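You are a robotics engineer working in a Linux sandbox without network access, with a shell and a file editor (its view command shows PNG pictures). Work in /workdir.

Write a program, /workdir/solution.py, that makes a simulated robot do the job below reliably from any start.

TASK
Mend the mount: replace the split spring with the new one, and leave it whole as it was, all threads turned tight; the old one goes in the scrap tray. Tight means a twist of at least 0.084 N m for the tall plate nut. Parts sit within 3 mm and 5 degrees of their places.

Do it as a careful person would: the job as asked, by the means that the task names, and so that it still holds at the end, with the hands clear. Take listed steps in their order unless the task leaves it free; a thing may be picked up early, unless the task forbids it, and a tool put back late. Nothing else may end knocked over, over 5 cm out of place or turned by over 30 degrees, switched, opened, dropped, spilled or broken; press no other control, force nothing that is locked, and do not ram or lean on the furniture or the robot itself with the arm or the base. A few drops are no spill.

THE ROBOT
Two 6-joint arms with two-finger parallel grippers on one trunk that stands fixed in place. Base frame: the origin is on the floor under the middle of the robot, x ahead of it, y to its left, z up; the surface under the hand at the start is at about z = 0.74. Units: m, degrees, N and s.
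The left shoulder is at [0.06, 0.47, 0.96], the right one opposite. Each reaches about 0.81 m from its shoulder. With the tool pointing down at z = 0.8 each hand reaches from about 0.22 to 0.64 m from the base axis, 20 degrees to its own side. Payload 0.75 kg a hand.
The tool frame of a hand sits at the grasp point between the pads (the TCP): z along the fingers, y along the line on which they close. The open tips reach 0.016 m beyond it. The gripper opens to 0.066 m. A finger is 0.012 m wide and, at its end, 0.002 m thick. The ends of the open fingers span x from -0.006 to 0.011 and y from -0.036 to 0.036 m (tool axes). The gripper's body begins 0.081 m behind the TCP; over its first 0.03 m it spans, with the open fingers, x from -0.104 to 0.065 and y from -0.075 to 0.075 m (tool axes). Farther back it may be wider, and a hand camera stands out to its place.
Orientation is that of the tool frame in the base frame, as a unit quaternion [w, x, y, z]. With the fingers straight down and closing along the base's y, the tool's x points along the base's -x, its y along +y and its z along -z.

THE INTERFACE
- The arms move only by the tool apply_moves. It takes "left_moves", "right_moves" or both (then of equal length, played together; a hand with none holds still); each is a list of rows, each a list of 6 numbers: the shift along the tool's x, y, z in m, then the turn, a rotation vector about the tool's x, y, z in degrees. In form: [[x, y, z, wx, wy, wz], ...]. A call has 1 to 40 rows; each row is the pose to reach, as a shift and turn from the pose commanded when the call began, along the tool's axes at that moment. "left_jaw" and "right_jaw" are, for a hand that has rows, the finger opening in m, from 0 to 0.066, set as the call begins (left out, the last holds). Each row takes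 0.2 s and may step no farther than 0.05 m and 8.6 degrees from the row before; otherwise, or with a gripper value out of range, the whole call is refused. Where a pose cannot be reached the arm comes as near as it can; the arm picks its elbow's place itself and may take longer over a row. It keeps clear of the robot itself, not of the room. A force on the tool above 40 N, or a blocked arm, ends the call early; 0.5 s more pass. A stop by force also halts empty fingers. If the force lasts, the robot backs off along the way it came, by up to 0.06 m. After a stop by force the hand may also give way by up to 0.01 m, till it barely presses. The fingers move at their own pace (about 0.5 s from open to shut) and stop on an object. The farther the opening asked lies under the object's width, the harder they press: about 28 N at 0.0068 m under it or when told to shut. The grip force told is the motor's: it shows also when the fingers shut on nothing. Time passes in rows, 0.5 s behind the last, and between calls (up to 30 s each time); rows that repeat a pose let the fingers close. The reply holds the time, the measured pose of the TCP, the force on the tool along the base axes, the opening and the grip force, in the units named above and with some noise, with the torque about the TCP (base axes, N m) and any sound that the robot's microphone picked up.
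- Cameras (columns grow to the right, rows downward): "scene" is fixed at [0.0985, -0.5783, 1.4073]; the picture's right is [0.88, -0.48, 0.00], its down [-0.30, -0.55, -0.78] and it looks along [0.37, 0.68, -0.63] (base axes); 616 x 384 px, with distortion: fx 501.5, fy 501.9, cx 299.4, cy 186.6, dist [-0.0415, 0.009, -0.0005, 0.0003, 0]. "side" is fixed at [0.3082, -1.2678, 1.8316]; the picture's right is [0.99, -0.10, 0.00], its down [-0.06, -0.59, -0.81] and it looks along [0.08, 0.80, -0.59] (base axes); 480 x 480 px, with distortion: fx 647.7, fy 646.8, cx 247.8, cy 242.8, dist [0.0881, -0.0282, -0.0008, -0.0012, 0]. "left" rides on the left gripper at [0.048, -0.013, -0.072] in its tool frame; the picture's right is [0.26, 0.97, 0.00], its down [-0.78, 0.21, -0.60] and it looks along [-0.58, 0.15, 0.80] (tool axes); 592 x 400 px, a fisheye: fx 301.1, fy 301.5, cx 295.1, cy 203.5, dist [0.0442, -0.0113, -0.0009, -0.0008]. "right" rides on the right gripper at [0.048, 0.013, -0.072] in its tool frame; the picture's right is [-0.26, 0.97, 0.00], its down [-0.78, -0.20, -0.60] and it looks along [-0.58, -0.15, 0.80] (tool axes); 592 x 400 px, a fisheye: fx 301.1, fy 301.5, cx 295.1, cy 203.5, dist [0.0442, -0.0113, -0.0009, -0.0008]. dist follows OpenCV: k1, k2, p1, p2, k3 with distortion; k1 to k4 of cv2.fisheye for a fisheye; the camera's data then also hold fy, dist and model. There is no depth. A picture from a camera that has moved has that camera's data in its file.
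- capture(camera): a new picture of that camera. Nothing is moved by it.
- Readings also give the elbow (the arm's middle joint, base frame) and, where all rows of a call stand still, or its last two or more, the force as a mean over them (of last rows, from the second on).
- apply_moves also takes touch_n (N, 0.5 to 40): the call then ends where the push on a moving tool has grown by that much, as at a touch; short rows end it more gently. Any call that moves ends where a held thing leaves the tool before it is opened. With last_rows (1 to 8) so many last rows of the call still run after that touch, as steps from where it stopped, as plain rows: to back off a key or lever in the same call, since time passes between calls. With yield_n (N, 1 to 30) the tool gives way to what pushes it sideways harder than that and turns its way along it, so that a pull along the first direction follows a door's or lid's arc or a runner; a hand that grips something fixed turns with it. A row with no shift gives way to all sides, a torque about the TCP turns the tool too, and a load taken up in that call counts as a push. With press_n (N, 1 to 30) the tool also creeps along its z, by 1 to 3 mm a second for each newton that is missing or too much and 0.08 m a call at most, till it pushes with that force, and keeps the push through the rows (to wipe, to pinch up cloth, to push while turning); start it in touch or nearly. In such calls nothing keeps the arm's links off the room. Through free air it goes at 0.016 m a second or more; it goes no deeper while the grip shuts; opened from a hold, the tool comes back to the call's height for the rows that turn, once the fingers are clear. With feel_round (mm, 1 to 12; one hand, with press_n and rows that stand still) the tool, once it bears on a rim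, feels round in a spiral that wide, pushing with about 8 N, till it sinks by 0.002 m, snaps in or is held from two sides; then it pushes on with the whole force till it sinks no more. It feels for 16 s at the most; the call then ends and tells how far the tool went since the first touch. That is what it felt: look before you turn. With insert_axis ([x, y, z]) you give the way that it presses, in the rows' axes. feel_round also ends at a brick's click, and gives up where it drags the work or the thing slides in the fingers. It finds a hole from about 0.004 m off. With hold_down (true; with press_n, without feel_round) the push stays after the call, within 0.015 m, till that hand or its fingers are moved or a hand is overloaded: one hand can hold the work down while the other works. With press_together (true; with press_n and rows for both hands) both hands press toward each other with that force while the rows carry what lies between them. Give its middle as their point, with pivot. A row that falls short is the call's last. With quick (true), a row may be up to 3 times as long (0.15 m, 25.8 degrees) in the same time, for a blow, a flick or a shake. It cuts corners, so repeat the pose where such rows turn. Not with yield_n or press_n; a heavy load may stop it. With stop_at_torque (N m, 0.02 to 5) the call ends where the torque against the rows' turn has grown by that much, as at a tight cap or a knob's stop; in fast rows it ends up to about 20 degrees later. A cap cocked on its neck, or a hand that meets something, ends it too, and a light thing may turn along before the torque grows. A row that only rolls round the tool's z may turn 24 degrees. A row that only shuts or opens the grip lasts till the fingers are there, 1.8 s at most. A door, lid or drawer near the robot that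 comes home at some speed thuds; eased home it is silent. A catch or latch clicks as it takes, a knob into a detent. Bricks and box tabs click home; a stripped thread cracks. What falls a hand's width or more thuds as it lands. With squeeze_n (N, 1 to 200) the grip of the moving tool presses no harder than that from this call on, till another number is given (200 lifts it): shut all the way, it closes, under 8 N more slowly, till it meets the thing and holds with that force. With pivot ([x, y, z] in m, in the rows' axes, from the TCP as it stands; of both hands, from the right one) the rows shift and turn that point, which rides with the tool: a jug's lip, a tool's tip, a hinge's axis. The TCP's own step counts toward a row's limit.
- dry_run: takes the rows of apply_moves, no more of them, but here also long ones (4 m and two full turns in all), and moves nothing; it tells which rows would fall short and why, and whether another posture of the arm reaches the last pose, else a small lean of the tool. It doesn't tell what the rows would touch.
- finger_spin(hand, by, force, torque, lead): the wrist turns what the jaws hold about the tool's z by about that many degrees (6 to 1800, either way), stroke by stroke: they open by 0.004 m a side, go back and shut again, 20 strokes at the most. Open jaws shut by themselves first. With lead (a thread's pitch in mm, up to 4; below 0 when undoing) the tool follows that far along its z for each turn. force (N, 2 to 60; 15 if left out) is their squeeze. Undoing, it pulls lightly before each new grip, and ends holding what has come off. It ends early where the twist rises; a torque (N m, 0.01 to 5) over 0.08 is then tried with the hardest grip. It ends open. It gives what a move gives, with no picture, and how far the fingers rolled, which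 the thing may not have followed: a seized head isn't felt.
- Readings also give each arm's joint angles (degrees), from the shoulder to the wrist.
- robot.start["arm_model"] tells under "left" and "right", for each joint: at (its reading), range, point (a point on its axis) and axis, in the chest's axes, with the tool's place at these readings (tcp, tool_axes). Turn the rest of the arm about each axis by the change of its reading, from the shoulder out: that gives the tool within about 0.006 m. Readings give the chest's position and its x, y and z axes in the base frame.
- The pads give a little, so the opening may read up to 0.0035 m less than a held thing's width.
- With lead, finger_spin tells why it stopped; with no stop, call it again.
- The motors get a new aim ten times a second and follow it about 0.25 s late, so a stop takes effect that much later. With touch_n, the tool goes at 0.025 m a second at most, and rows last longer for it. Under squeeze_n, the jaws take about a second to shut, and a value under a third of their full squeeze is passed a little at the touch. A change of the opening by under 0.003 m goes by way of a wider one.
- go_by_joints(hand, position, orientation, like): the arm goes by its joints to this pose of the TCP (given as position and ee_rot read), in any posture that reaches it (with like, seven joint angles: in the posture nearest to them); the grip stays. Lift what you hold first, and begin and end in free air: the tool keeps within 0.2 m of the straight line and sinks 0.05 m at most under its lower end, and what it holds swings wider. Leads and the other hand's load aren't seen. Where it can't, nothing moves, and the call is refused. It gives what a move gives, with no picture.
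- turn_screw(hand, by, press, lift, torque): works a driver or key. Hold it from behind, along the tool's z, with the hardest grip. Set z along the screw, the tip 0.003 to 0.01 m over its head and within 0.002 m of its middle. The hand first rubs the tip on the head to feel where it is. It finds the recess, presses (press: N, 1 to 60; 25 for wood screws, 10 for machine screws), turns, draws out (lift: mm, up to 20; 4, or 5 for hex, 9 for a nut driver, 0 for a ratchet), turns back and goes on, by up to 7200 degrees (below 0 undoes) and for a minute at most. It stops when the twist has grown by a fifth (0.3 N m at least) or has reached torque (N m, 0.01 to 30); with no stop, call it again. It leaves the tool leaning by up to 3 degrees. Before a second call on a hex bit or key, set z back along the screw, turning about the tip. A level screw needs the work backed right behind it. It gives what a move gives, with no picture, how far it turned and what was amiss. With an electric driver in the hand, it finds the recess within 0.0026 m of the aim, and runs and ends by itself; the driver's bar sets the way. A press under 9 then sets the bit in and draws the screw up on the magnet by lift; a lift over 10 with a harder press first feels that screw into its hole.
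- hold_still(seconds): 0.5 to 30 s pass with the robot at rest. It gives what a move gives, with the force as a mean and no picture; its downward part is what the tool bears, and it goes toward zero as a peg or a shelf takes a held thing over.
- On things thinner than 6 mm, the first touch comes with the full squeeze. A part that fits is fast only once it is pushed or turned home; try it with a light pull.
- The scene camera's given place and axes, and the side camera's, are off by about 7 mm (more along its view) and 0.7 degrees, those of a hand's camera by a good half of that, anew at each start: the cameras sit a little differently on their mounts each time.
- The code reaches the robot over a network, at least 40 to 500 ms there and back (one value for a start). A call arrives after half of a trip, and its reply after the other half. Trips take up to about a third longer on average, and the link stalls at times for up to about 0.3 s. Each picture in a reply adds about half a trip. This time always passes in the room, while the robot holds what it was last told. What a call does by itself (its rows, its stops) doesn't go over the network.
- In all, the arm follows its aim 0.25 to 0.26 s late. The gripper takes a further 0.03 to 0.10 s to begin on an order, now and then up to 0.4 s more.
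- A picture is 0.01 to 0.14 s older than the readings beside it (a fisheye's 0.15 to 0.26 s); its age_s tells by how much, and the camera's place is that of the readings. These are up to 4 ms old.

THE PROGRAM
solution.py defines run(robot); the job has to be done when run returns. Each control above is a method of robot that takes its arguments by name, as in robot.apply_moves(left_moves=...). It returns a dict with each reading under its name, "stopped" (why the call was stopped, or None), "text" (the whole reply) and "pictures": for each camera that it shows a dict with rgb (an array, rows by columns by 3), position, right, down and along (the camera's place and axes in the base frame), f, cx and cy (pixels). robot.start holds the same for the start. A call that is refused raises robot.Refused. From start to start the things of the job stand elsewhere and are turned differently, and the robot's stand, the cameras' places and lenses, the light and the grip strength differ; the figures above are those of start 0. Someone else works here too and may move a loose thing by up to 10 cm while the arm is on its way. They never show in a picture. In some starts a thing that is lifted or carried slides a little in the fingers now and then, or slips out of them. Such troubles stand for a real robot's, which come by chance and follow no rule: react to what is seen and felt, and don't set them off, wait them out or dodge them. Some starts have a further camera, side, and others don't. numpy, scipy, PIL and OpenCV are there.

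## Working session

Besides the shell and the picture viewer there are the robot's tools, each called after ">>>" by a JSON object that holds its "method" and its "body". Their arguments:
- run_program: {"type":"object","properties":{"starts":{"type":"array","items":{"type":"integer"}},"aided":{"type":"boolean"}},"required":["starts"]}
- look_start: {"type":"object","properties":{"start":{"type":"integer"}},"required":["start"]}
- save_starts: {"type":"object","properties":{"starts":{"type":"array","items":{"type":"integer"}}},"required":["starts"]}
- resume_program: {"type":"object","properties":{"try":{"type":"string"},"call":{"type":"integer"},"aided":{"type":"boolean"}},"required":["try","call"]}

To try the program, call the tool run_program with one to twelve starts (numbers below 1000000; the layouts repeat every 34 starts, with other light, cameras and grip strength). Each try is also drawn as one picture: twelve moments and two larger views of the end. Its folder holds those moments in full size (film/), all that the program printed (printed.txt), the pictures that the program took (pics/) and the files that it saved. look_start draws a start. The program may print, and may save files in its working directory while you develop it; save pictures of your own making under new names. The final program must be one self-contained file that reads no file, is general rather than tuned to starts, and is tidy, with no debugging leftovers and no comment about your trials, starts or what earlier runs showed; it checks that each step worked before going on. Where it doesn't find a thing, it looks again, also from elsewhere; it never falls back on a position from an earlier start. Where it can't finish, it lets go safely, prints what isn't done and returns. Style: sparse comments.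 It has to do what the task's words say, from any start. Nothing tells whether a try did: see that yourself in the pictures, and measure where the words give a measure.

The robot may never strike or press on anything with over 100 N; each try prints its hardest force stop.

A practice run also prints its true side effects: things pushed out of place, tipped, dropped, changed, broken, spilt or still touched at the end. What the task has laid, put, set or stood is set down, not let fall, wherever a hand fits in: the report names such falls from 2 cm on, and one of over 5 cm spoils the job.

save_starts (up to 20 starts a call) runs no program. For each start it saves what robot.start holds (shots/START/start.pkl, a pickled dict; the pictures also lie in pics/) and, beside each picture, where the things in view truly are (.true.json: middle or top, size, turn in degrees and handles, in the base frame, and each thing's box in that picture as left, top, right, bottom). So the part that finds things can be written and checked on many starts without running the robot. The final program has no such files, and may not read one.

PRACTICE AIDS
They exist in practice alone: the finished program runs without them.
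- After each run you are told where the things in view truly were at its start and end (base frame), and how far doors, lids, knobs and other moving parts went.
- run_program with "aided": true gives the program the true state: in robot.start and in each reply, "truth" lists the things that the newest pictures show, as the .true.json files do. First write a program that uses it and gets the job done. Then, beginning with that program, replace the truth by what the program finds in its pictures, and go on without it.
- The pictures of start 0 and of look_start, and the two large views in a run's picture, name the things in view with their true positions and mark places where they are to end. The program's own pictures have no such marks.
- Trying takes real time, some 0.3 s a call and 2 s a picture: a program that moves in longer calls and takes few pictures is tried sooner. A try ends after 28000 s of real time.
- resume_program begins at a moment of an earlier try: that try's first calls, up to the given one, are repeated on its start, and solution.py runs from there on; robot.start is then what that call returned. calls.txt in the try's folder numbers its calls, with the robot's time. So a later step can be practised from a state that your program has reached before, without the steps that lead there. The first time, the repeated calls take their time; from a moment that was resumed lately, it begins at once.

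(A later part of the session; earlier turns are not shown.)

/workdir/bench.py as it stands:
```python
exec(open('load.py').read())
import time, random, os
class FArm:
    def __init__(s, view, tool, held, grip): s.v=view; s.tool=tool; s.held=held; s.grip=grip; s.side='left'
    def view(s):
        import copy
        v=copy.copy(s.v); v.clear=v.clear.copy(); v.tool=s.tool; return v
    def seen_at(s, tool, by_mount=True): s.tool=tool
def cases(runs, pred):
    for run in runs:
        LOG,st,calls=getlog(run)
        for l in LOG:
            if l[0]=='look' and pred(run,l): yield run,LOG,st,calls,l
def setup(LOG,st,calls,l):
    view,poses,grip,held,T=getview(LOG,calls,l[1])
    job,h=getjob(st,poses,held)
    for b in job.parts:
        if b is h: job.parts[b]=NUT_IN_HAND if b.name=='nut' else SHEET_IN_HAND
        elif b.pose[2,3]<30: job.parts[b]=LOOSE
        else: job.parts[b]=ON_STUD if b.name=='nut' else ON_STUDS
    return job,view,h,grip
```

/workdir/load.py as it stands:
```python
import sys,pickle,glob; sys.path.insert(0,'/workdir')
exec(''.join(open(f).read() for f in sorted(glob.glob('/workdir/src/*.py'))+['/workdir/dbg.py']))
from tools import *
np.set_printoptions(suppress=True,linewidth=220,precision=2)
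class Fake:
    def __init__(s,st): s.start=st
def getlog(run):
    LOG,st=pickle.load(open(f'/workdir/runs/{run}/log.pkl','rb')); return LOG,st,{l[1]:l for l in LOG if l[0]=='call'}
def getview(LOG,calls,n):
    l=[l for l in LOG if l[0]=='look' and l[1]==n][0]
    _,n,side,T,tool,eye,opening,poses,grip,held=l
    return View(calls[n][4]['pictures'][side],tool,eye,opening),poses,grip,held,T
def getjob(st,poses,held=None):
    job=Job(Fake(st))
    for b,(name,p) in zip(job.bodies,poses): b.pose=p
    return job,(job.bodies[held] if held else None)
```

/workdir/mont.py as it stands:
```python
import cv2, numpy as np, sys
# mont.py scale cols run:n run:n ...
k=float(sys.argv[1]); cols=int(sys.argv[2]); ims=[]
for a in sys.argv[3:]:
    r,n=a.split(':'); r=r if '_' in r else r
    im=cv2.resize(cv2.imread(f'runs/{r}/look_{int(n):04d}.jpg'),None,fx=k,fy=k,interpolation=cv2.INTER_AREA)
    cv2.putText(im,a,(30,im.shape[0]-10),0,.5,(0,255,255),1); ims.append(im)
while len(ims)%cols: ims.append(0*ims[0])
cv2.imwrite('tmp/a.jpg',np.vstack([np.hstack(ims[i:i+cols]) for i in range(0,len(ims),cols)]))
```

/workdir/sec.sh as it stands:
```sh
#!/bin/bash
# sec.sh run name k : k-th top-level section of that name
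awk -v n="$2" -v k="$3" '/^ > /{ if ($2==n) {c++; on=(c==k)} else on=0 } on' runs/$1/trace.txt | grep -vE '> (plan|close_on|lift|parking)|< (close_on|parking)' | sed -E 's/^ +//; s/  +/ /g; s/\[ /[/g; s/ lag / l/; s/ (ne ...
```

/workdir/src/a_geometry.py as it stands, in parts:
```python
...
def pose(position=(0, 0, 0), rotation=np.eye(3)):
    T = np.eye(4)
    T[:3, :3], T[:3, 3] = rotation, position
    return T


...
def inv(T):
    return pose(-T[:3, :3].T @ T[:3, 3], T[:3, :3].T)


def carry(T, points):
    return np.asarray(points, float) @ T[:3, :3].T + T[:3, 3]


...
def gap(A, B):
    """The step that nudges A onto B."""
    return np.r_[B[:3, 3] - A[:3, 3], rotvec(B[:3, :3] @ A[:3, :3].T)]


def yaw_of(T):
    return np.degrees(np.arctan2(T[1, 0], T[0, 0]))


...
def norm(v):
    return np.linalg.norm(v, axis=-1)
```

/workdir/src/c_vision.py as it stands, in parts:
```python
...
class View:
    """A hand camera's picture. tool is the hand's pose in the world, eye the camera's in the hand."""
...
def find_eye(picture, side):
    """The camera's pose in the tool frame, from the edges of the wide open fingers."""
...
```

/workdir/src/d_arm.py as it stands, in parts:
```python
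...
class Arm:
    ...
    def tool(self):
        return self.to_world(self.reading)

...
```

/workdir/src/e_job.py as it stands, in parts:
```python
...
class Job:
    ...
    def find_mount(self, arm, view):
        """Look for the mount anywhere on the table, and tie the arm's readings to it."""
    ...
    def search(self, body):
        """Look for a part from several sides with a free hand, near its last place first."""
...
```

View /workdir/tmp/a.jpg

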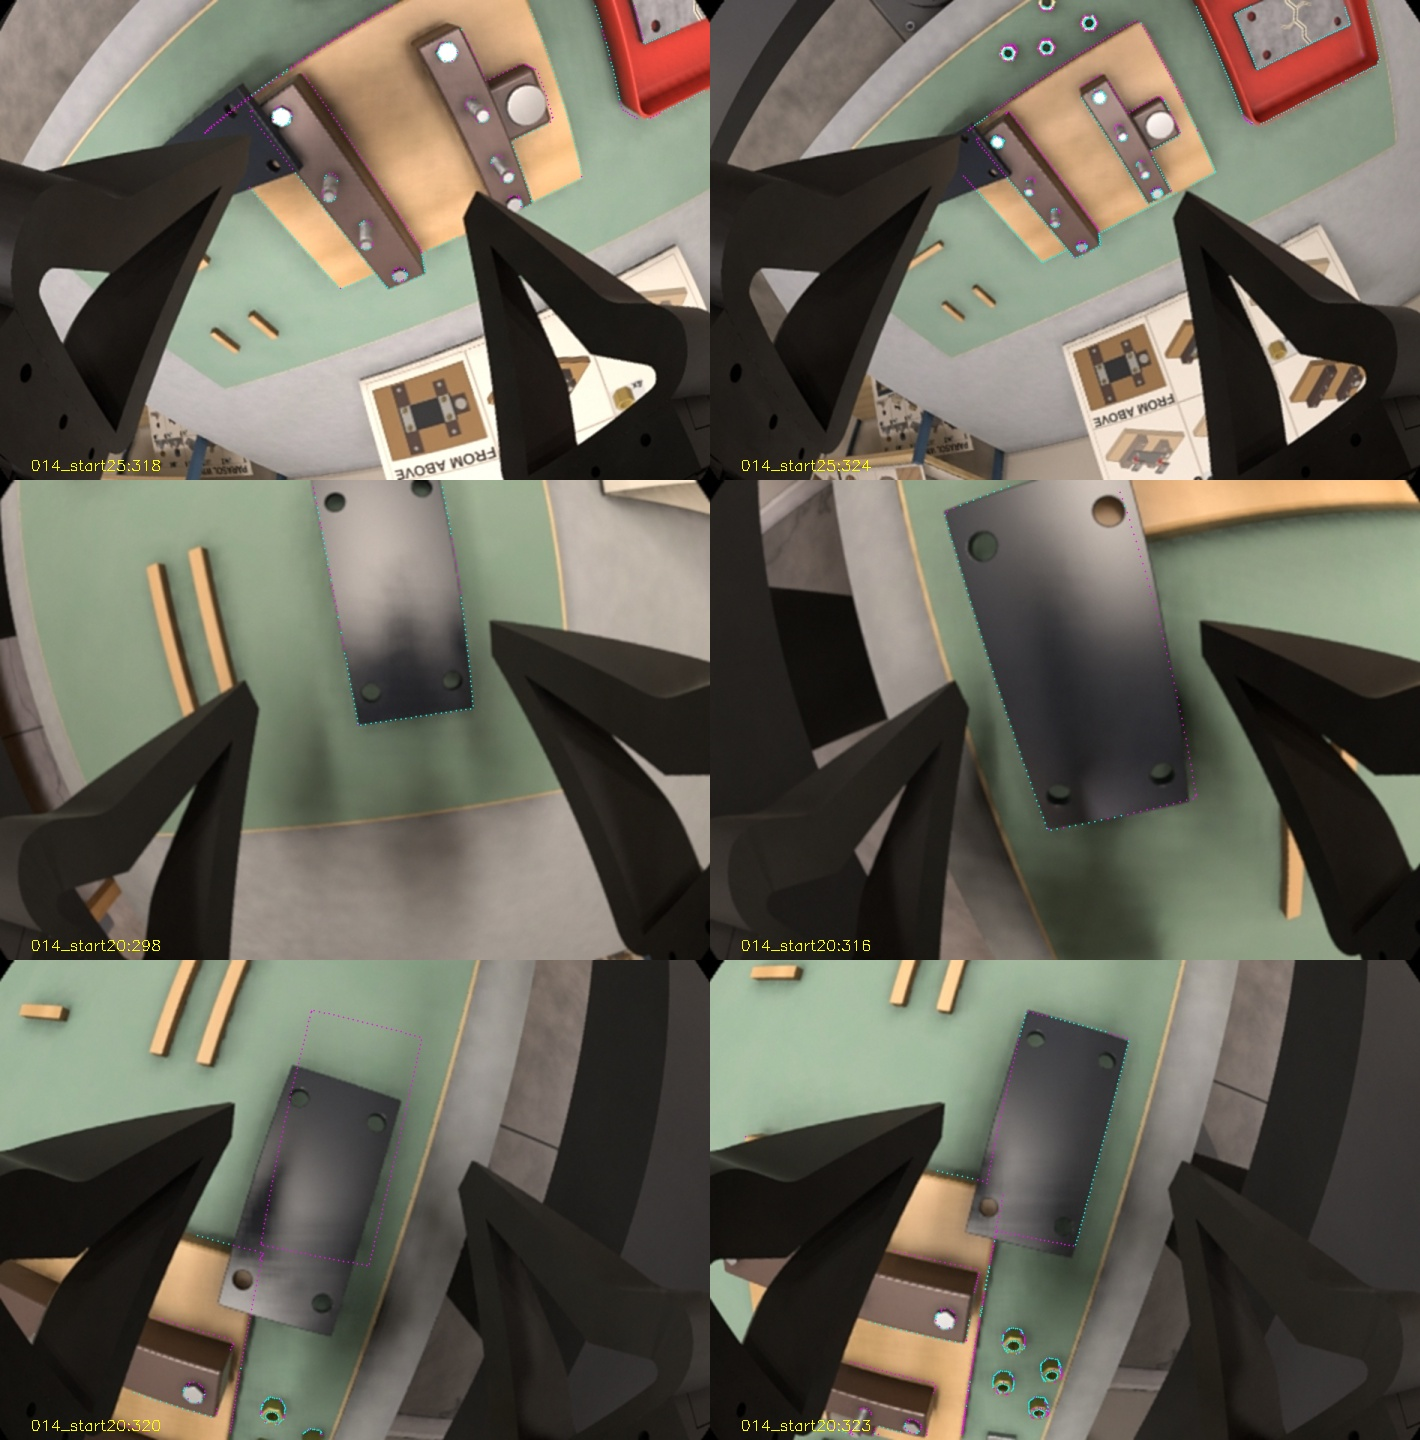

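```bash
cd /workdir && cat > t20.py <<'E'
exec(open('bench.py').read())
for s in (2,3,5,6,7,13,19,20,23,25,31,33):
    LOG,st,calls=getlog('014_start%d'%s)
    job=Job(Fake(st)); out=[]; P=[]
    for arm in job.arms:
        pic=st['pictures'][arm.side]; arm.eye=find_eye(pic,arm.side)
        ok=job.find_mount(arm,View(pic,arm.reading,arm.eye,arm.opening))
        out.append('%s %s head %.1f org %s'%(arm.side[0],ok,yaw_of(pose(rotation=arm.heading)),(arm.reading[:3,3]-arm.tool[:3,3]).round(0)))
        if ok: P+=arm.pairs
    if len(P)==2:
        read,seen=(np.array(x)@[1,1j] for x in zip(*P)); out.append('joint head %.1f'%np.degrees(np.angle(np.vdot(read-read.mean(),seen-seen.mean()))))
    print(s,*out)
    for side in ('left','right'):
        rows=[]
        for l in LOG:
            if l[0]=='look' and l[2]==side and norm(gap(l[3],l[4]))>0.01:
                r=calls[l[1]-1][4]
                if side+'_position' not in r: continue
                rd=np.array(r[side+'_position'])*1e3
                b=l[7][0][1]
                rows.append(np.r_[l[1],l[4][:3,3],rd-carry(inv(b),l[4][:3,3])])
        if rows:
            rows=np.array(rows); print('   ',side,len(rows),'org med',np.median(rows[:,4:],0).round(0),'sd',rows[:,4:].std(0).round(1))
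E
python t20.py; grep -h -B4 '< comes_away' runs/014_*/trace.txt runs/013_*/trace.txt | grep -E 'comes_away|move|send' | sed -E 's/.*\[ *([-0-9.]+) +([-0-9.]+) +([-0-9.]+) *\].*o([0-9.]+)\/([0-9]+) Fz(-?[0-9]+).*/z\3 g\5 F\6/' | tr -s ' ' | awk '/> comes/{l=""} {l=l" "$0} /< comes/{print l}' | sed -E 's/> comes_away \((left|right)\) t=[0-9]+//' | awk '{print}' > tmp/ca.txt; grep -c True tmp/ca.txt; grep -c False tmp/ca.txt; grep True tmp/ca.txt | head -100 | tr '\n' ';' | sed 's/< comes_away True//g' | fold -w 220; echo; grep False tmp/ca.txt | head -70 | tr '\n' ';' | sed 's/< comes_away False//g' | fold -w 220
```

```text
2 l True head -2.6 org [395.  71. 752.] r True head 1.9 org [393.  69. 753.] joint head 0.6
    left 64 org med [394.  71. 752.] sd [0.7 0.9 0.6]
    right 3 org med [401.  68. 756.] sd [2.3 6.9 3. ]
3 l True head 2.5 org [445.  23. 751.] r True head -0.2 org [447.  19. 751.] joint head -0.4
    left 65 org med [444.  24. 753.] sd [1.5 1.4 1.2]
    right 87 org med [445.  20. 751.] sd [2.6 1.4 1.1]
5 l True head -4.2 org [445.  29. 749.] r True head -0.5 org [447.  21. 750.] joint head -0.2
    left 31 org med [450.  30. 753.] sd [0.8 1.3 0.7]
    right 38 org med [444.  23. 751.] sd [1.2 1.  0.6]
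6 l True head 3.0 org [447.  18. 748.] r True head 2.0 org [443.  22. 751.] joint head 1.1
    left 65 org med [444.  16. 751.] sd [2.5 2.5 0.5]
    right 75 org med [443.  20. 751.] sd [2.1 2.2 0.7]
7 l True head 2.1 org [444.  71. 752.] r True head 1.5 org [445.  70. 756.] joint head -0.1
    left 139 org med [444.  72. 753.] sd [2.6 1.5 0.7]
    right 15 org med [447.  70. 760.] sd [0.6 0.5 0.7]
13 l True head 4.0 org [445.  71. 751.] r True head 1.7 org [446.  69. 752.] joint head -0.4
    left 114 org med [444.  72. 753.] sd [1.7 2.1 0.7]
    right 6 org med [444.  72. 751.] sd [0.5 1.3 0.5]
19 l True head 0.5 org [396.  18. 749.] r True head 2.3 org [399.  21. 756.] joint head -0.5
    left 70 org med [392.  16. 750.] sd [2.7 1.6 0.4]
    right 67 org med [391.  22. 753.] sd [2.3 1.5 0.6]
20 l True head -3.9 org [395.  67. 748.] r True head 4.4 org [396.  60. 752.] joint head -0.3
    left 102 org med [393.  68. 752.] sd [0.9 1.4 1.1]
    right 3 org med [398.  67. 756.] sd [ 5.  15.1  3.2]
23 l True head 1.3 org [392.  68. 754.] r False head 0.0 org [0. 0. 0.]
    left 147 org med [388.  70. 753.] sd [3.2 2.5 1.3]
    right 7 org med [389.  77. 751.] sd [2.7 3.9 1.6]
25 l True head -3.0 org [447. 118. 750.] r True head -0.3 org [446. 124. 747.] joint head 0.3
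    left 75 org med [443. 119. 750.] sd [1.2 1.9 0.6]
    right 9 org med [445. 128. 747.] sd [0.9 1.1 1.2]
31 l True head -3.6 org [447.  70. 750.] r True head 3.1 org [443.  81. 749.] joint head 0.8
33 l True head -1.4 org [397. 118. 749.] r True head -3.4 org [393. 129. 747.] joint head 0.8
    left 165 org med [391. 120. 752.] sd [3.4 2.7 0.4]
    right 7 org med [391. 131. 751.] sd [1.2 1.8 1.2]
102
40
   z69. g22 F-4 z75.3 g22 F-4  ;   z68.3 g22 F-4 z72.3 g22 F-5  ;   z71.8 g22 F-6  ;   z72. g22 F-4  ;   z72. g22 F-4   z63.4 g22 F-12 z65. g22 F-11 z65.2 g22 F-13 z64. g22 F7  < comes_away False;   z64.2 g22 F-12 z68.2 
g22 F-13  ;   z68.5 g33 F-6 z72.2 g33 F-6  ;   z66.9 g33 F-5 z71.8 g33 F-4  ;   z72.3 g33 F-6  ;   z69.3 g33 F-7  ;   z71.5 g32 F-5  ;   z71.6 g33 F-3  ;   z71.7 g33 F-5  ;   z73.6 g33 F-5  ;   z67.1 g20 F-5 z71.5 g20 F-
6  ;   z71.2 g20 F-5  ;   z72.2 g20 F-5  ;   z70.9 g20 F-5  ;   z69.3 g22 F-5  ;   z68.3 g21 F-3 z68.6 g21 F-4 z71.6 g21 F-4  ;   z72.6 g21 F-3  ;   z69.9 g21 F-6  ;   z69.9 g21 F-6   z63.8 g21 F-5 z64. g21 F-8 z64.7 g21
 F-14 z63.7 g21 F6  < comes_away False;   z69.9 g21 F-6   z63.8 g21 F-5 z64. g21 F-8 z64.7 g21 F-14 z63.7 g21 F6  < comes_away False z66. g22 F-11 z66.5 g21 F-11 z66.5 g21 F-14 z64.5 g21 F8  < comes_away False;   z71.3 g
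33 F-5  ;   z69.5 g32 F-3  ;   z72.1 g32 F-4  ;   z69.7 g33 F-6  ;   z72. g26 F-4  ;   z68.4 g26 F-5 z73.6 g26 F-6  ;   z74.6 g26 F-5  ;   z67.2 g26 F-7 z72.6 g26 F-4  ;   z63.7 g26 F-4  ;   z63.7 g26 F-4   z62.8 g26 F-7
 z62.8 g26 F-10 z62.7 g26 F-14 z62.5 g26 F8  < comes_away False;   z76.3 g26 F-4  ;   z71.3 g26 F-6  ;   z74.1 g26 F-5  ;   z72.8 g26 F-4  ;   z68.8 g26 F-5  ;   z68. g33 F-5 z71.1 g32 F-4  ;   z67.6 g33 F-1 z71.5 g33 F-
4  ;   z69.2 g33 F-5  ;   z65.4 g33 F-2 z70.6 g33 F-6  ;   z68.8 g33 F-4 z72.7 g33 F-5  ;   z71.2 g33 F-3  ;   z70.4 g33 F-4  ;   z74.7 g33 F-2  ;   z70.8 g33 F-5  ;   z65.9 g33 F-5 z73.4 g33 F-4  ;   z72. g33 F-8  ;   z
73.2 g33 F-3  ;   z68.6 g32 F-5 z75.1 g33 F-4  ;   z67. g32 F-8 z74. g32 F-5  ;   z67.2 g32 F-5 z75.1 g32 F-3  ;   z70.3 g32 F-5  ;   z64.4 g32 F-5 z68.3 g32 F-3  ;   z68.3 g22 F-5 z75.7 g22 F-3  ;   z71.1 g22 F-2  ;   z
72.5 g22 F-4  ;   z71.5 g22 F-4  ;   z72.4 g33 F-2  ;   z66.5 g33 F-6 z69.7 g33 F-7  ;   z69.6 g33 F-5  ;   z71. g33 F-6  ;   z63.8 g33 F-9 z64.2 g33 F-14 z63.9 g33 F8  < comes_away False z62.5 g33 F-3 z63. g33 F-10 z63.
1 g34 F-9 z66.8 g34 F-13  ;   z68.8 g33 F-6 z72.2 g33 F-6  ;   z75.7 g33 F-4  ;   z73.2 g33 F-6  ;   z71. g33 F-5  ;   z69.8 g19 F-5  ;   z67.9 g20 F-4 z70.7 g20 F-5  ;   z73.4 g20 F-4  ;   z71.5 g20 F-6  ;   z71.5 g20 F
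-6   z64.4 g20 F-9 z64.4 g20 F-12 z64.7 g20 F-14 z64.5 g20 F8  < comes_away False;   z68.3 g21 F-5 z73.3 g21 F-4  ;   z68.4 g21 F-3 z71.7 g21 F-5  ;   z71.8 g20 F-4  ;   z70.8 g21 F-6  ;   z65.6 g33 F-5 z72.3 g33 F-5  ; 
  z68.9 g33 F-5 z71. g33 F-5  ;   z71.3 g33 F-5  ;   z68.9 g33 F-5 z70.9 g33 F-6  ;   z73.1 g26 F-3  ;   z70.4 g26 F-4  ;   z66. g26 F-3 z70.9 g26 F-6  ;   z71.4 g26 F-4  ;   z70.7 g33 F-4  ;   z73. g34 F-2  ;   z73.3 g3
3 F-5  ;   z69.1 g33 F-5  ;   z72.2 g26 F-4  ;   z70.5 g26 F-2  ;   z71.7 g26 F-5  ;   z73.3 g26 F-3  ;   z70.9 g33 F-4  ;   z65.7 g33 F-6 z73.6 g32 F-1  ;   z67.9 g33 F-4 z72.7 g33 F-2  ;   z68.6 g33 F-3 z69.6 g33 F-5  
;   z75.4 g33 F-5  ;   z65.6 g33 F-2 z65.7 g33 F-3 z73.6 g33 F-0  ;
   z72. g22 F-4  < comes_away True z63.4 g22 F-12 z65. g22 F-11 z65.2 g22 F-13 z64. g22 F7  ;   z63.8 g33 F-13 z63.7 g33 F7  ;   z62.8 g33 F-13 z62.6 g33 F12  ;   z63.6 g33 F-15 z63.4 g33 F9  ;   z65.1 g33 F-8 z65.2 g33 
F-15 z64.9 g33 F11  ;   z69.9 g21 F-6  < comes_away True z63.8 g21 F-5 z64. g21 F-8 z64.7 g21 F-14 z63.7 g21 F6  ;   z69.9 g21 F-6  < comes_away True z63.8 g21 F-5 z64. g21 F-8 z64.7 g21 F-14 z63.7 g21 F6   z66. g22 F-11
 z66.5 g21 F-11 z66.5 g21 F-14 z64.5 g21 F8  ;   z64.1 g21 F-14 z63.2 g21 F9  ;   z63.2 g21 F-13 z62.7 g21 F10  ;   z65.7 g26 F-13 z65.5 g26 F10  ;   z63.7 g26 F-4  < comes_away True z62.8 g26 F-7 z62.8 g26 F-10 z62.7 g2
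6 F-14 z62.5 g26 F8  ;   z64.2 g26 F-13 z64. g26 F5  ;   z63.3 g26 F-10 z63.4 g26 F-14 z63.1 g26 F7  ;   z62.8 g26 F-16 z62.3 g26 F7  ;   z62.8 g26 F-16 z62.3 g26 F7   z66.6 g26 F-7 z66.8 g25 F-12 z68.4 g26 F-14 z66.7 g2
6 F10  ;   z65.8 g26 F-16 z65.5 g26 F10  ;   z64.6 g26 F-16 z64.2 g26 F11  ;   z62.4 g33 F-10 z62.6 g33 F-16 z62.3 g33 F5  ;   z65.3 g33 F-8 z65.5 g34 F-15 z65.2 g34 F6  ;   z63.4 g33 F-13 z63.2 g33 F6  ;   z63.8 g33 F-1
1 z63.8 g33 F-13 z63.5 g34 F10  ;   z65.1 g33 F-13 z65. g33 F6  ;   z64.1 g33 F-6 z64.8 g33 F-13 z64. g33 F11  ;   z64.9 g32 F-13 z64.7 g33 F9  ;   z64.1 g33 F-13 z63.8 g33 F9  ;   z63.6 g32 F-11 z63.8 g32 F-13 z63.4 g32
 F11  ;   z62.7 g32 F-14 z62.3 g32 F4  ;   z63.8 g31 F-8 z64. g32 F-14 z63.8 g32 F10  ;   z63.8 g31 F-8 z64. g32 F-14 z63.8 g32 F10   z64.4 g32 F-8 z64.4 g32 F-11 z64.4 g32 F-13 z64.3 g32 F8  ;   z63.8 g33 F-9 z64.2 g33 
F-14 z63.9 g33 F8  ;   z63.8 g33 F-9 z64.2 g33 F-14 z63.9 g33 F8   z62.5 g33 F-3 z63. g33 F-10 z63.1 g34 F-9 z66.8 g34 F-13  < comes_away True;   z64.6 g33 F-5 z64.7 g34 F-13 z64.3 g33 F9  ;   z63.9 g33 F-11 z64.1 g33 F-
15 z63.9 g33 F11  ;   z64.3 g33 F-10 z64.4 g33 F-13 z64.4 g33 F12  ;   z62.7 g33 F-6 z62.9 g34 F-14 z62.7 g33 F10  ;   z62.7 g33 F-6 z62.9 g34 F-14 z62.7 g33 F10   z63.5 g33 F-8 z63.5 g33 F-10 z63.5 g33 F-13 z63.1 g33 F1
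3  ;   z63. g34 F-9 z63.1 g33 F-17 z62.9 g33 F6  ;   z64.5 g33 F-14 z64.3 g33 F7  ;   z71.5 g20 F-6  < comes_away True z64.4 g20 F-9 z64.4 g20 F-12 z64.7 g20 F-14 z64.5 g20 F8  ;   z63.1 g21 F-13 z62.8 g21 F5  ;
```

```bash
cd /workdir && python mont.py .6 2 014_start20:356 014_start20:368 014_start20:383 014_start25:328 014_start25:339 014_start25:344; grep -H 'LOOK.*grip' runs/01[234]_*/trace.txt | sed -E 's/runs\///; s/\/trace.txt: *//' | python -c "
import sys,re
for l in sys.stdin:
    m=re.search(r'grip( UNSEEN)? \[ *([-\d.]+) +([-\d.]+) +([-\d.]+) *\]',l)
    if m and (abs(float(m[2]))>2.8 or abs(float(m[3]))>2.5 or abs(float(m[4]))>3): print(l.split(' LOOK')[0], l[l.index('grip'):].strip())
"; grep -c UNSEEN runs/01[34]_*/trace.txt; grep -H -B8 -A3 'z66.8\|66.8\] .*o12.*/34 Fz-13' runs/01[34]_*/trace.txt | cut -c1-170 | head -30
```

```text
013_start1#393 grip [-1.8  2.6 -1.1] G[ 1.2 18.4] H[-4.4 47.  97.1]
013_start13#293 grip [-6.4 -0.1  4.6] G[-3.5 15.6] H[-86.4 325.3 177.5]
013_start13#295 grip [ 6.3 -0.1 -4.4] G[ 2.8 15.5] H[-94.6 146.  165.9]
013_start13#301 grip [-6.3  0.   4.4] G[-3.2 15.7] H[-100.5  334.4  175.1]
013_start13#303 grip [ 6.  -0.1 -4.1] G[ 2.7 15.5] H[-104.9  165.2  166.8]
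013_start13#307 grip [-6.   0.   4.9] G[-4.9 15.9] H[-159.   331.9  254.3]
013_start13#309 grip [-0.1 -0.5 -5.9] G[-4.9 15.4] H[-158.3  152.7  251.4]
013_start13#314 grip [6.  0.1 0. ] G[ 1.1 15.5] H[-100.2 -178.8   92.9]
013_start13#316 grip [1.9 0.1 4.5] G[ 3.  15.6] H[ -97.2 -184.5   13.3]
013_start18#221 grip [-0.8  3.   2.2] G[ 2.7 19.3] H[-112.6 -145.4  106.5]
013_start19#435 grip [ -0.9   1.9 -11.9] G[ 2.6 16.5] H[  2.3  44.5 106.6]
013_start19#437 grip [-0.7  5.1  9.7] G[ 2.  21.6] H[-1.1 45.5 75.4]
013_start20#292 grip [-1.3  4.3 -0.3] G[ 1.  19.6] H[22.6 13.5 99.3]
013_start23#338 grip [-0.6  3.5 -0.4] G[ 3.4 19.9] H[ -5.2 -46.5  87.8]
013_start25#308 grip [-6.   0.   5.3] G[-3.9 11.5] H[-110.5  324.7  178.2]
013_start25#310 grip [ 5.9 -0.1 -5.2] G[ 2.  11.4] H[-117.9  168.9  173.7]
013_start25#314 grip [-6.   0.   5.4] G[-3.8 11.4] H[-172.5  326.7  258.2]
013_start25#316 grip [-0.  -0.1 -5.5] G[-3.9 11.3] H[-168.4  156.9  250.5]
013_start25#321 grip [6.9 3.5 0.6] G[ 3.1 14.8] H[-119.6 -181.6   92.4]
013_start31#292 grip [-6.  -0.   5.4] G[-4.3 12.8] H[-76.1 317.2 176.3]
013_start31#294 grip [ 6.1 -0.1 -5.3] G[ 1.8 12.7] H[-85.2 142.5 174.6]
013_start31#298 grip [-6.  -0.   5.5] G[-4.1 12.7] H[-139.8  325.4  254.9]
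013_start31#300 grip [-0.  -0.1 -5.7] G[-4.2 12.6] H[-136.9  131.4  252.4]
013_start31#304 grip [ 6.   0.1 -0. ] G[ 1.8 12.7] H[ -98.8 -246.    94.6]
013_start33#280 grip [-3.  -0.   0.1] G[-1.4 14.6] H[-112.1  328.1  177.1]
013_start33#286 grip [-6.   0.   5.9] G[-4.4 14.6] H[-171.6  327.5  251.5]
013_start33#288 grip [-0.  -0.  -5.9] G[-4.4 14.6] H[-168.4  157.1  253. ]
013_start33#293 grip [6.  3.2 1.1] G[ 1.6 17.8] H[-118.8 -183.2   89.5]
013_start5#303 grip [ 0.  -0.1  5.1] G[ 2.6 13.8] H[-89.7 282.5 160.1]
013_start5#305 grip [-6.  -0.2 10.1] G[-3.4 13.6] H[-87.2 332.4 179.4]
013_start5#307 grip [  0.2  -0.9 -15.2] G[-3.2 12.7] H[-79.9 181.2 169.2]
013_start5#309 grip [-6.1 -0.5 10.8] G[-9.3 12.2] H[-158.5  278.2  184.5]
013_start5#311 grip [6.1 0.5 4.2] G[-3.3 12.7] H[-146.2  335.3  255.4]
013_start5#313 grip [ -5.9  -0.4 -18.3] G[-9.2 12.3] H[-135.5  169.1  252.1]
013_start6#305 grip [-6.  -0.3 10.3] G[-2.5 13.7] H[-101.   329.2  179.4]
013_start6#307 grip [  6.1   0.4 -10.4] G[ 3.6 14. ] H[-112.7  181.7  166.5]
013_start6#311 grip [-0.  -0.1 10.5] G[ 3.4 13.9] H[-169.   327.2  252.8]
013_start6#313 grip [ -5.9  -0.6 -11.3] G[-2.5 13.3] H[-163.5  176.3  252.8]
013_start6#318 grip [5.7 0.1 1.4] G[ 3.2 13.4] H[-102.1 -242.6   76.9]
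014_start2#223 grip [1.8 3.3 0.8] G[ 2.7 19.1] H[-132.8  134.6  109.4]
014_start23#355 grip [ 0.   3.1 -0.3] G[ 3.3 19.5] H[ -2.7 -46.1  90.8]
014_start23#388 grip [-0.5  2.7 -3.4] G[ 6.7 18.6] H[-2.9 45.5 91.6]
014_start3#325 grip [ 0.5 -3.1 -0.5] G[ 4.5 10.3] H[  7.2 268.6 113.3]
014_start3#517 grip [-3.1  0.   0. ] G[-2.4 16.2] H[ 17.3 -47.9  81.7]
014_start7#239 grip [0.6 2.6 2. ] G[ 3.2 18.8] H[-113.   138.4  111.1]
014_start7#346 grip [-4.4 -2.9  0. ] G[-0.8 10.6] H[-0.  -2.1 76.6]
014_start7#354 grip [-11.9  -7.8  -0.2] G[-12.7   2.9] H[  1.2 -13.5  66.2]
runs/013_start1/trace.txt:0
runs/013_start13/trace.txt:0
runs/013_start18/trace.txt:0
runs/013_start19/trace.txt:0
runs/013_start20/trace.txt:4
runs/013_start23/trace.txt:0
runs/013_start25/trace.txt:0
runs/013_start3/trace.txt:0
runs/013_start31/trace.txt:0
runs/013_start33/trace.txt:0
runs/013_start5/trace.txt:0
runs/013_start6/trace.txt:1
runs/014_start13/trace.txt:0
runs/014_start19/trace.txt:0
runs/014_start2/trace.txt:0
runs/014_start20/trace.txt:32
runs/014_start23/trace.txt:0
runs/014_start25/trace.txt:0
runs/014_start3/trace.txt:0
runs/014_start31/trace.txt:0
runs/014_start33/trace.txt:2
runs/014_start5/trace.txt:0
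runs/014_start6/trace.txt:1
runs/014_start7/trace.txt:0
runs/013_start18/trace.txt-   #458 move r H[ 20.  -45.7  64.1] y-143.3 q6 -167 lag -0.5 o12.1/33 Fz5 T-0.04
runs/013_start18/trace.txt-   #459 move r H[ 20.2 -45.6  64. ] y-142.7 q6 -167 lag -0.2 o12.1/33 Fz11 T0.02
runs/013_start18/trace.txt-   #460 LOOK corr [-0.4 -0.1 -0.  -0.  -0.1  0.1] mo159/212 grip [-1.1 -0.  -0. ] G[-1.8 16.3] H[ 18.9 -46.3  63.9]
runs/013_start18/trace.txt-   #461 roll r H[ 19.1 -46.4  62.4] y-114.2 q6 164 lag 0.4 o12.1/33 Fz8 T-0.04
runs/013_start18/trace.txt-   > comes_away (right) t=1007
runs/013_start18/trace.txt-    #462 move r H[ 19.  -46.4  62.5] y-114.5 q6 164 lag 0.2 o12.1/33 Fz-3 T0.01
runs/013_start18/trace.txt-    #463 move r H[ 16.3 -48.4  63. ] y-114.3 q6 164 lag -0.4 o12.1/33 Fz-10 T-0.04
runs/013_start18/trace.txt-    #464 move r H[ 16.3 -48.4  63.1] y-114.0 q6 164 lag -0.2 o12.1/34 Fz-9 T0.02
runs/013_start18/trace.txt:    #465 move r H[ 18.7 -45.4  66.8] y-113.8 q6 164 lag 0.4 o12.2/34 Fz-13 T-0.01
runs/013_start18/trace.txt-   < comes_away True
runs/013_start18/trace.txt-   #466 move r H[ 16.6 -46.6  67.2] y-113.8 q6 164 lag 0.4 o12.1/33 Fz-17 T-0.01
runs/013_start18/trace.txt-   #467 roll r H[ 17.  -45.1  71.8] y-144.3 q6 -166 lag -0.4 o12.2/33 Fz-16 T-0.01
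```

View /workdir/tmp/a.jpg

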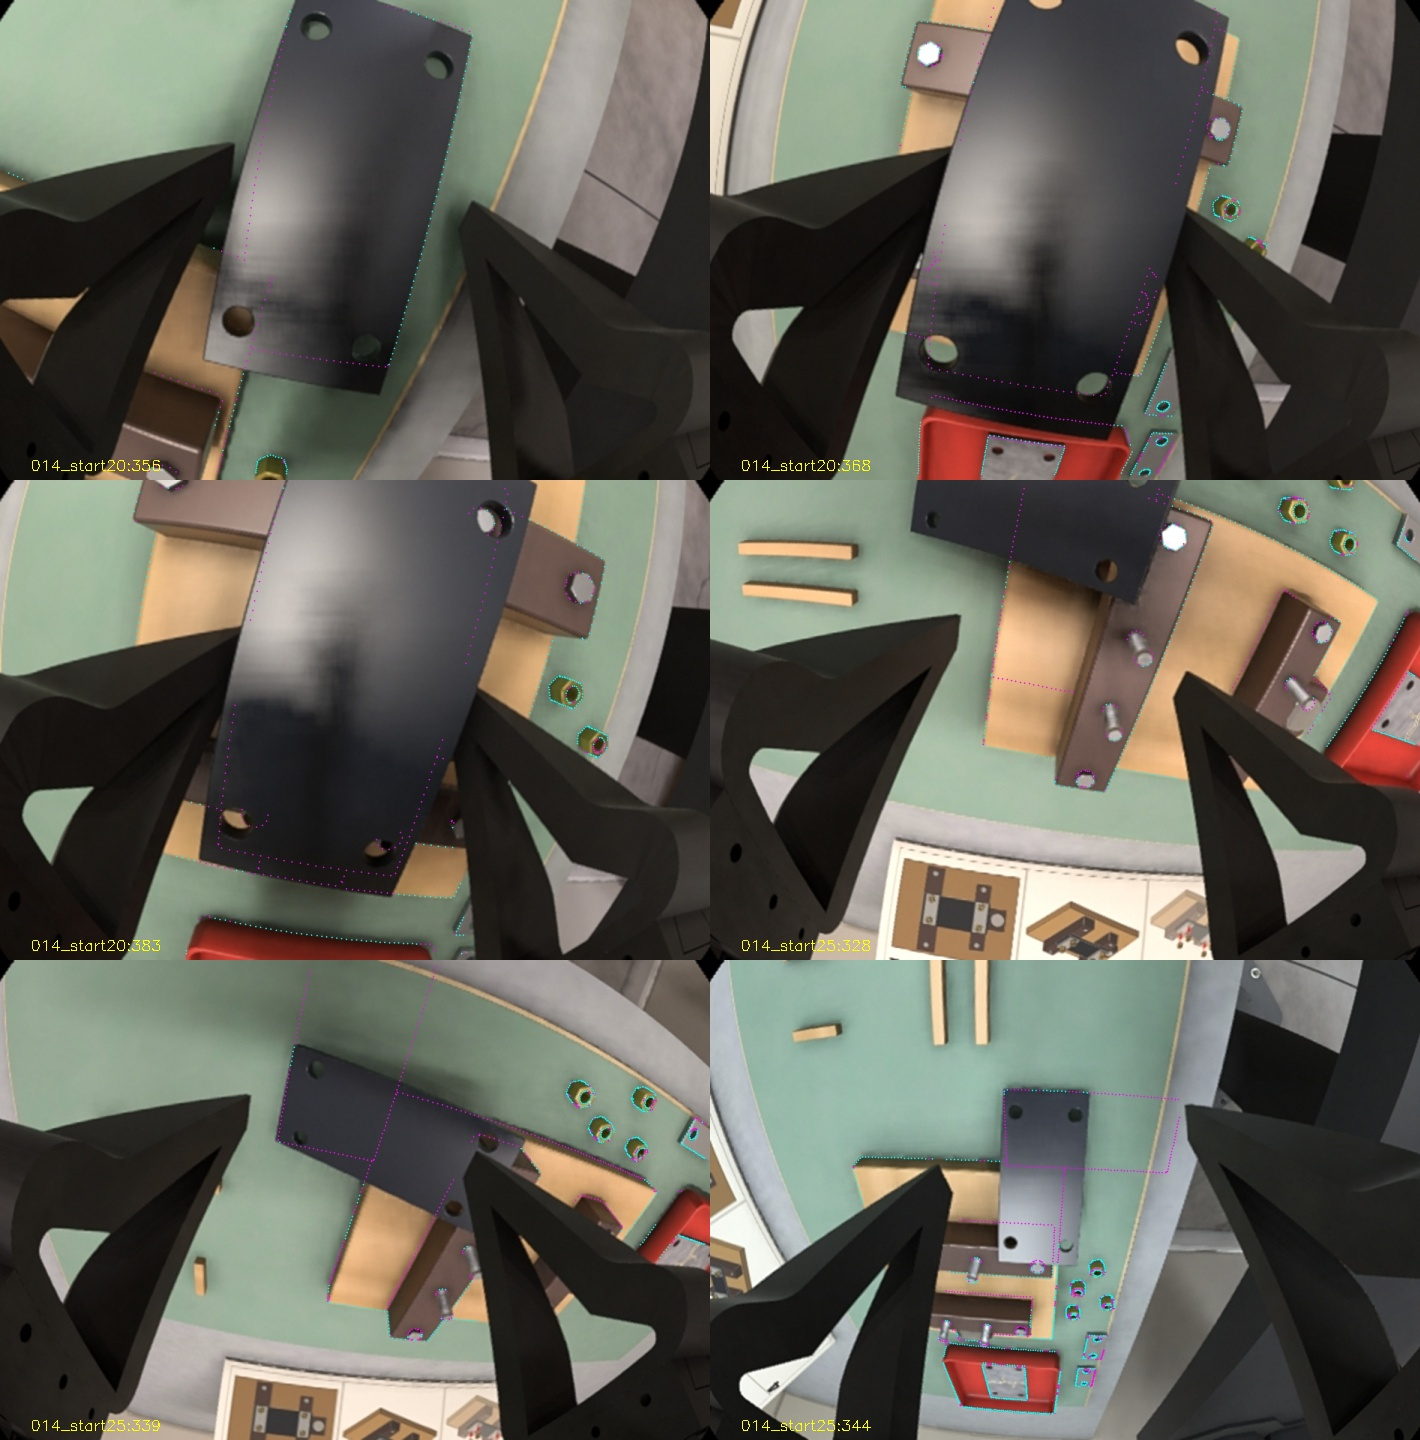

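```bash
cd /workdir && python mont.py .6 2 014_start7:344 014_start7:346 014_start7:348 014_start7:354 2>&1 | tail -1; ./sec.sh 014_start7 put_on 1 170 | sed -n 1,70p; for s in 3 6 23 33; do grep -B4 -A3 '!!' runs/014_start$s/trace.txt | sed -E 's/^ +//; s/  +/ /g' | cut -c1-190; echo; done
```

```text
> put_on (new spring[116. -242. 9.], [0. 0. 46.]) t=658
> fetch (new spring[116. -242. 9.], [0. 0. 46.]) t=658
> pick (new spring[116. -242. 9.], [0. 0. 46.]) t=658
< plan (right, [-11. 0. 11.])
> reach_for (right, new spring[116. -242. 9.], [-11. 0. 11.]) t=658
#299 move l t[-1.3 233.8 103. ] y89.5 q6 70 l-0.4 o66.3/0 Fz-5 T0.02
#300 move l t[-163. 183.3 245. ] y179.3 q6 -45 l-0.7 o66.3/0 Fz-4 T0.04
#301 move r t[111. -245.5 89.7] y90.4 q6 98 l0.4 o66.2/0 Fz1 T0.20
#302 LOOK corr [-3.4 -6. -1.5 -0.4 1.4 2. ] mo50/51 NOMOUNT 
#303 move r t[118.5 -241.9 33.2] y90.1 q6 94 l-0.2 o66.2/0 Fz3 T0.16
#304 LOOK corr [-0.9 0.5 0.1 -0.3 0.2 0.3] mo35/35 NOMOUNT 
#305 move r t[114.9 -244.1 18.8] y89.8 q6 93 l-0.1 o66.2/0 Fz2 T0.15
#306 move r t[114.5 -244.7 4.4] y89.4 q6 92 l-0.3 o66.2/0 Fz3 T0.18
< reach_for True
#307 jaws r t[116. -244.6 4.5] y89.4 q6 92 l-0.1 o57.1/33 Fz4 T0.13
< pick right
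#308 move r H[116.2 -241.7 17. ] y89.5 q6 93 l0.5 o57.1/33 Fz-7 T-0.16
#309 move r H[116. -242. 26.7] y89.4 q6 94 l0.6 o57.1/33 Fz-8 T-0.17
#310 move r H[113.9 -242.2 35.6] y89.3 q6 95 l-0.2 o57.1/33 Fz-7 T-0.20
#311 move r H[113.3 -241.7 107.4] y89.2 q6 102 l-0.1 o57.1/34 Fz-7 T-0.16
< fetch right
#312 move r H[-3.2 2.1 109.7] y90.2 q6 135 l-0.4 o57.1/33 Fz-2 T-0.06
#313 LOOK corr [6.9 1.5 -1.6 0.5 -1.4 -1.4] mo125/168 grip [-1.3 -0.1 -0.2] G[3.7 13.6] H[4.2 2.5 107.6]
> present (right, [0. 0. 66.]) t=690
#314 move r H[3.4 -0.9 82.8] y90.1 q6 133 l-0.3 o57.1/33 Fz2 T0.00
#315 LOOK corr [-0.4 -0.2 -0.2 -0.1 -0. 0.3] mo133/221 grip [-1.5 -0.9 0. ] G[2.2 12.7] H[3. -2.9 82.6]
#316 move r H[-0.4 -0.4 70.5] y89.9 q6 133 l-0.0 o57.1/33 Fz2 T0.13
#317 LOOK corr [0. 0.3 0.1 0. 0.1 0. ] mo135/228 grip [2.3 1.2 0.1] G[4.5 13.9] H[-0.3 2.5 70.7]
#318 trim r H[-0.8 -0.2 68.2] y89.8 q6 133 l0.1 o57.1/33 Fz-1 T-0.10
#319 trim r H[-0.5 -1. 69.7] y90.2 q6 133 l0.1 o57.1/33 Fz-1 T-0.12
#320 trim r H[0.6 -0. 72.5] y90.4 q6 133 l0.4 o57.1/32 Fz-0 T-0.11
#321 trim r H[0.1 0.2 71.6] y90.0 q6 134 l0.2 o57.1/33 Fz-0 T-0.09
< present True
> ease_over (right, [0. 0. 66.]) t=709
#322 move r H[0.8 0.8 66.6] y89.7 q6 132 l-0.3 o57.1/33 Fz-4 T0.11
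#323 move r H[2.3 0.5 66.7] y89.7 q6 132 l-0.4 o57.1/33 Fz-0 T-0.08
#324 move r H[0.5 -0.2 66.3] y90.3 q6 132 l-0.1 o57.1/33 Fz4 T-0.03
#325 move r H[0.5 -0.1 66.2] y90.3 q6 132 l0.5 o57.1/32 Fz6 T0.11
#326 LOOK corr [-0.3 -0.2 0. 0.1 0. 0. ] mo125/212 grip [-0.3 -0.1 -0.4] G[4.2 13.8] H[0.1 -0.6 66.2]
#327 move r H[0.4 -0.3 65.9] y90.0 q6 132 l0.4 o57.1/33 Fz6 T0.12
#328 move r H[0.5 -0.2 65.4] y89.8 q6 132 l-0.1 o57.1/33 Fz6 T0.11
#329 move r H[0.5 0.8 65.3] y89.8 q6 132 l-0.2 o57.1/32 Fz7 T0.07
#330 move r H[0.2 0.6 64.8] y90.4 q6 131 l0.5 o57.1/33 Fz5 T-0.09
< ease_over False
> present (right, [0. 0. 66.]) t=721
#331 move r H[-2.3 -3.4 68.2] y89.4 q6 133 l0.0 o57.1/33 Fz-6 T-0.13
#332 LOOK corr [-0.2 -0.1 -0.2 -0.1 0.1 -0. ] mo124/202 grip [-0.2 -0. -2.6] G[4. 13.8] H[-2.5 -3.7 67.9]
#333 move r H[-1.6 2.1 72.7] y90.5 q6 128 l-0.2 o57.1/33 Fz-4 T0.14
#334 LOOK corr [-0.5 0.4 -0.5 0. -0. 0.1] mo125/222 grip [-1.3 -0.9 -0. ] G[2.7 12.9] H[-2.1 0.9 72.2]
#335 trim r H[-0.2 -1.6 70.7] y89.6 q6 130 l-0.1 o57.1/33 Fz-5 T0.03
#336 trim r H[0.5 -0.2 72.2] y89.9 q6 129 l-0.3 o57.1/33 Fz-5 T0.13
< present True
> ease_over (right, [0. 0. 66.]) t=732
#337 move r H[-1.2 0.8 66.6] y90.0 q6 128 l-0.3 o57.1/33 Fz1 T-0.10
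#338 LOOK corr [0.2 0.2 0.5 0.1 -0.1 0. ] mo136/230 grip [1.3 0.7 0.1] G[3.9 13.6] H[-0.9 2.5 67.2]
#339 move r H[-0.6 1.9 66.4] y90.4 q6 128 l0.2 o57.1/34 Fz2 T0.02
#340 move r H[-1.4 0.6 66.5] y90.4 q6 128 l0.6 o57.1/33 Fz1 T-0.04
#341 move r H[0.6 1.1 66.6] y89.5 q6 129 l-0.0 o57.1/33 Fz-0 T0.06
#342 move r H[0. 0.3 66.3] y90.2 q6 128 l-0.1 o57.1/33 Fz1 T0.13
< ease_over False
> present (right, [0. 0. 66.]) t=740
#343 move r H[1.8 -5.5 71.3] y89.8 q6 129 l0.3 o57.1/33 Fz-6 T-0.11
#344 LOOK corr [-0.3 -0.1 -0.1 -0.1 0.1 -0.1] mo129/209 grip [-0.4 -0.1 -0.2] G[3.6 13.5] H[1.4 -6. 71.1]
#345 move r H[0. 3.4 76.8] y89.9 q6 128 l-0.0 o57.1/33 Fz0 T-0.03
#346 LOOK corr [-0. -0.3 -0.2 0.1 -0. 0.1] mo126/223 grip [-4.4 -2.9 0. ] G[-0.8 10.6] H[-0. -2.1 76.6]
#347 trim r H[-0. 0.3 74.9] y90.3 q6 127 l0.1 o57.1/33 Fz2 T0.12
#348 trim r H[0. 0.6 71.4] y90.1 q6 127 l0.6 o57.1/33 Fz2 T0.15
< present True
> ease_over (right, [0. 0. 66.]) t=752
#349 move r H[-0.4 -0. 66.4] y90.1 q6 129 l0.7 o57.1/33 Fz4 T-0.12
#797 move r t[ 0.8 -0.8 45.1] y90.2 q6 130 lag 0.3 o66.2/0 Fz3 T0.05
< reach_for True
#798 jaws r t[ 0.6 -0.6 44.9] y90.3 q6 130 lag 0.3 o57.3/26 Fz5 T-0.01
< pick right
!!#799 apply_moves t=1428.0 stopped=stopped in row 9 (right hand): the force on the tool passed its limit at 40 N (the readings are from after the | 
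#799 move r t[ 0.8 0.3 44.2] y91.1 q6 130 lag 0.0 o57.4/26 Fz4 T-0.02
#800 move r t[18.6 20.1 44.2] y90.5 q6 132 lag 0.1 o57.4/26 Fz3 T-0.01
#801 move r t[22.9 24.6 44. ] y90.4 q6 132 lag 0.0 o57.3/26 Fz-0 T0.27

#693 move r t[ 0.7 -2.8 44.9] y90.2 q6 139 lag -0.1 o66.0/0 Fz3 T0.03
< reach_for True
#694 jaws r t[ 0.8 -2.9 44. ] y90.1 q6 139 lag 0.0 o57.1/33 Fz4 T-0.02
< pick right
!!#695 apply_moves t=1449.0 stopped=stopped in row 8 (right hand): the force on the tool passed its limit at 40 N (the readings are from after the | 
#695 move r t[ 1.5 -0.7 43.4] y90.9 q6 139 lag 0.0 o57.1/33 Fz5 T0.08
#696 move r t[ 8.5 8.1 43.7] y90.4 q6 140 lag 0.4 o57.1/33 Fz0 T-0.03
#697 move r t[14.8 15.5 44.2] y90.4 q6 140 lag 0.7 o57.1/32 Fz-2 T0.28

#296 move l H[-27.6 248.3 105.2] y91.1 q6 66 lag -0.2 o57.3/21 Fz4 T0.02
#297 LOOK corr [-0.7 2.8 0.9 -0. -0.1 0.1] mo294/433 grip [ 0.1 -0.1 -0.3] G[ 1.5 11.2] H[-28.3 251.2 106.2]
#298 move l H[-29.3 248.4 20. ] y90.8 q6 67 lag -0.2 o57.3/21 Fz2 T-0.10
#299 LOOK corr [-1.1 1.8 2.6 -0.2 0.2 -0. ] mo87/180 grip [-0.2 -0.1 0.1] G[ 1.2 11.1] H[-30.5 249.9 22.7]
!!#300 apply_moves t=603.5 stopped=stopped in row 7 (left hand): the force on the tool passed its limit at 40 N (the readings are from after the | 
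#300 move l H[-30. 248.9 12.3] y92.4 q6 64 lag 0.0 o57.2/22 Fz5 T0.00
#301 relax l H[-29.6 248.4 13.4] y92.4 q6 64 lag -0.0 o57.3/21 Fz-7 T-0.06
#302 jaws l t[-28.4 246.4 9.4] y92.3 q6 65 lag -0.4 o65.8/0 Fz-5 T-0.04

#424 move l H[-18.7 -45.1 66. ] y113.3 q6 -166 lag 0.1 o12.1/26 Fz3 T0.01
#425 move l H[-19. -45.1 65.1] y112.9 q6 -165 lag -0.1 o12.1/26 Fz3 T0.00
#426 move l H[-18.7 -45.6 64.9] y113.0 q6 -166 lag -0.5 o12.1/25 Fz10 T-0.02
#427 LOOK corr [ 0.1 0.1 0.3 -0.1 -0. 0. ] mo107/121 grip [-0.1 -0. -0. ] G[-0.2 16.3] H[-18.7 -45.4 65.1]
!!#428 apply_moves t=859.8 stopped=stopped in row 23 (left hand): the force on the tool passed its limit at 43 N (the readings are from after the | 
#428 roll l H[-32. -33.7 60. ] y-175.1 q6 122 lag 0.0 o12.1/26 Fz5 T-0.04
> comes_away (left) t=860
#429 move l H[-30.9 -35.3 68.8] y-175.1 q6 122 lag 0.2 o12.1/26 Fz-5 T-0.05
```

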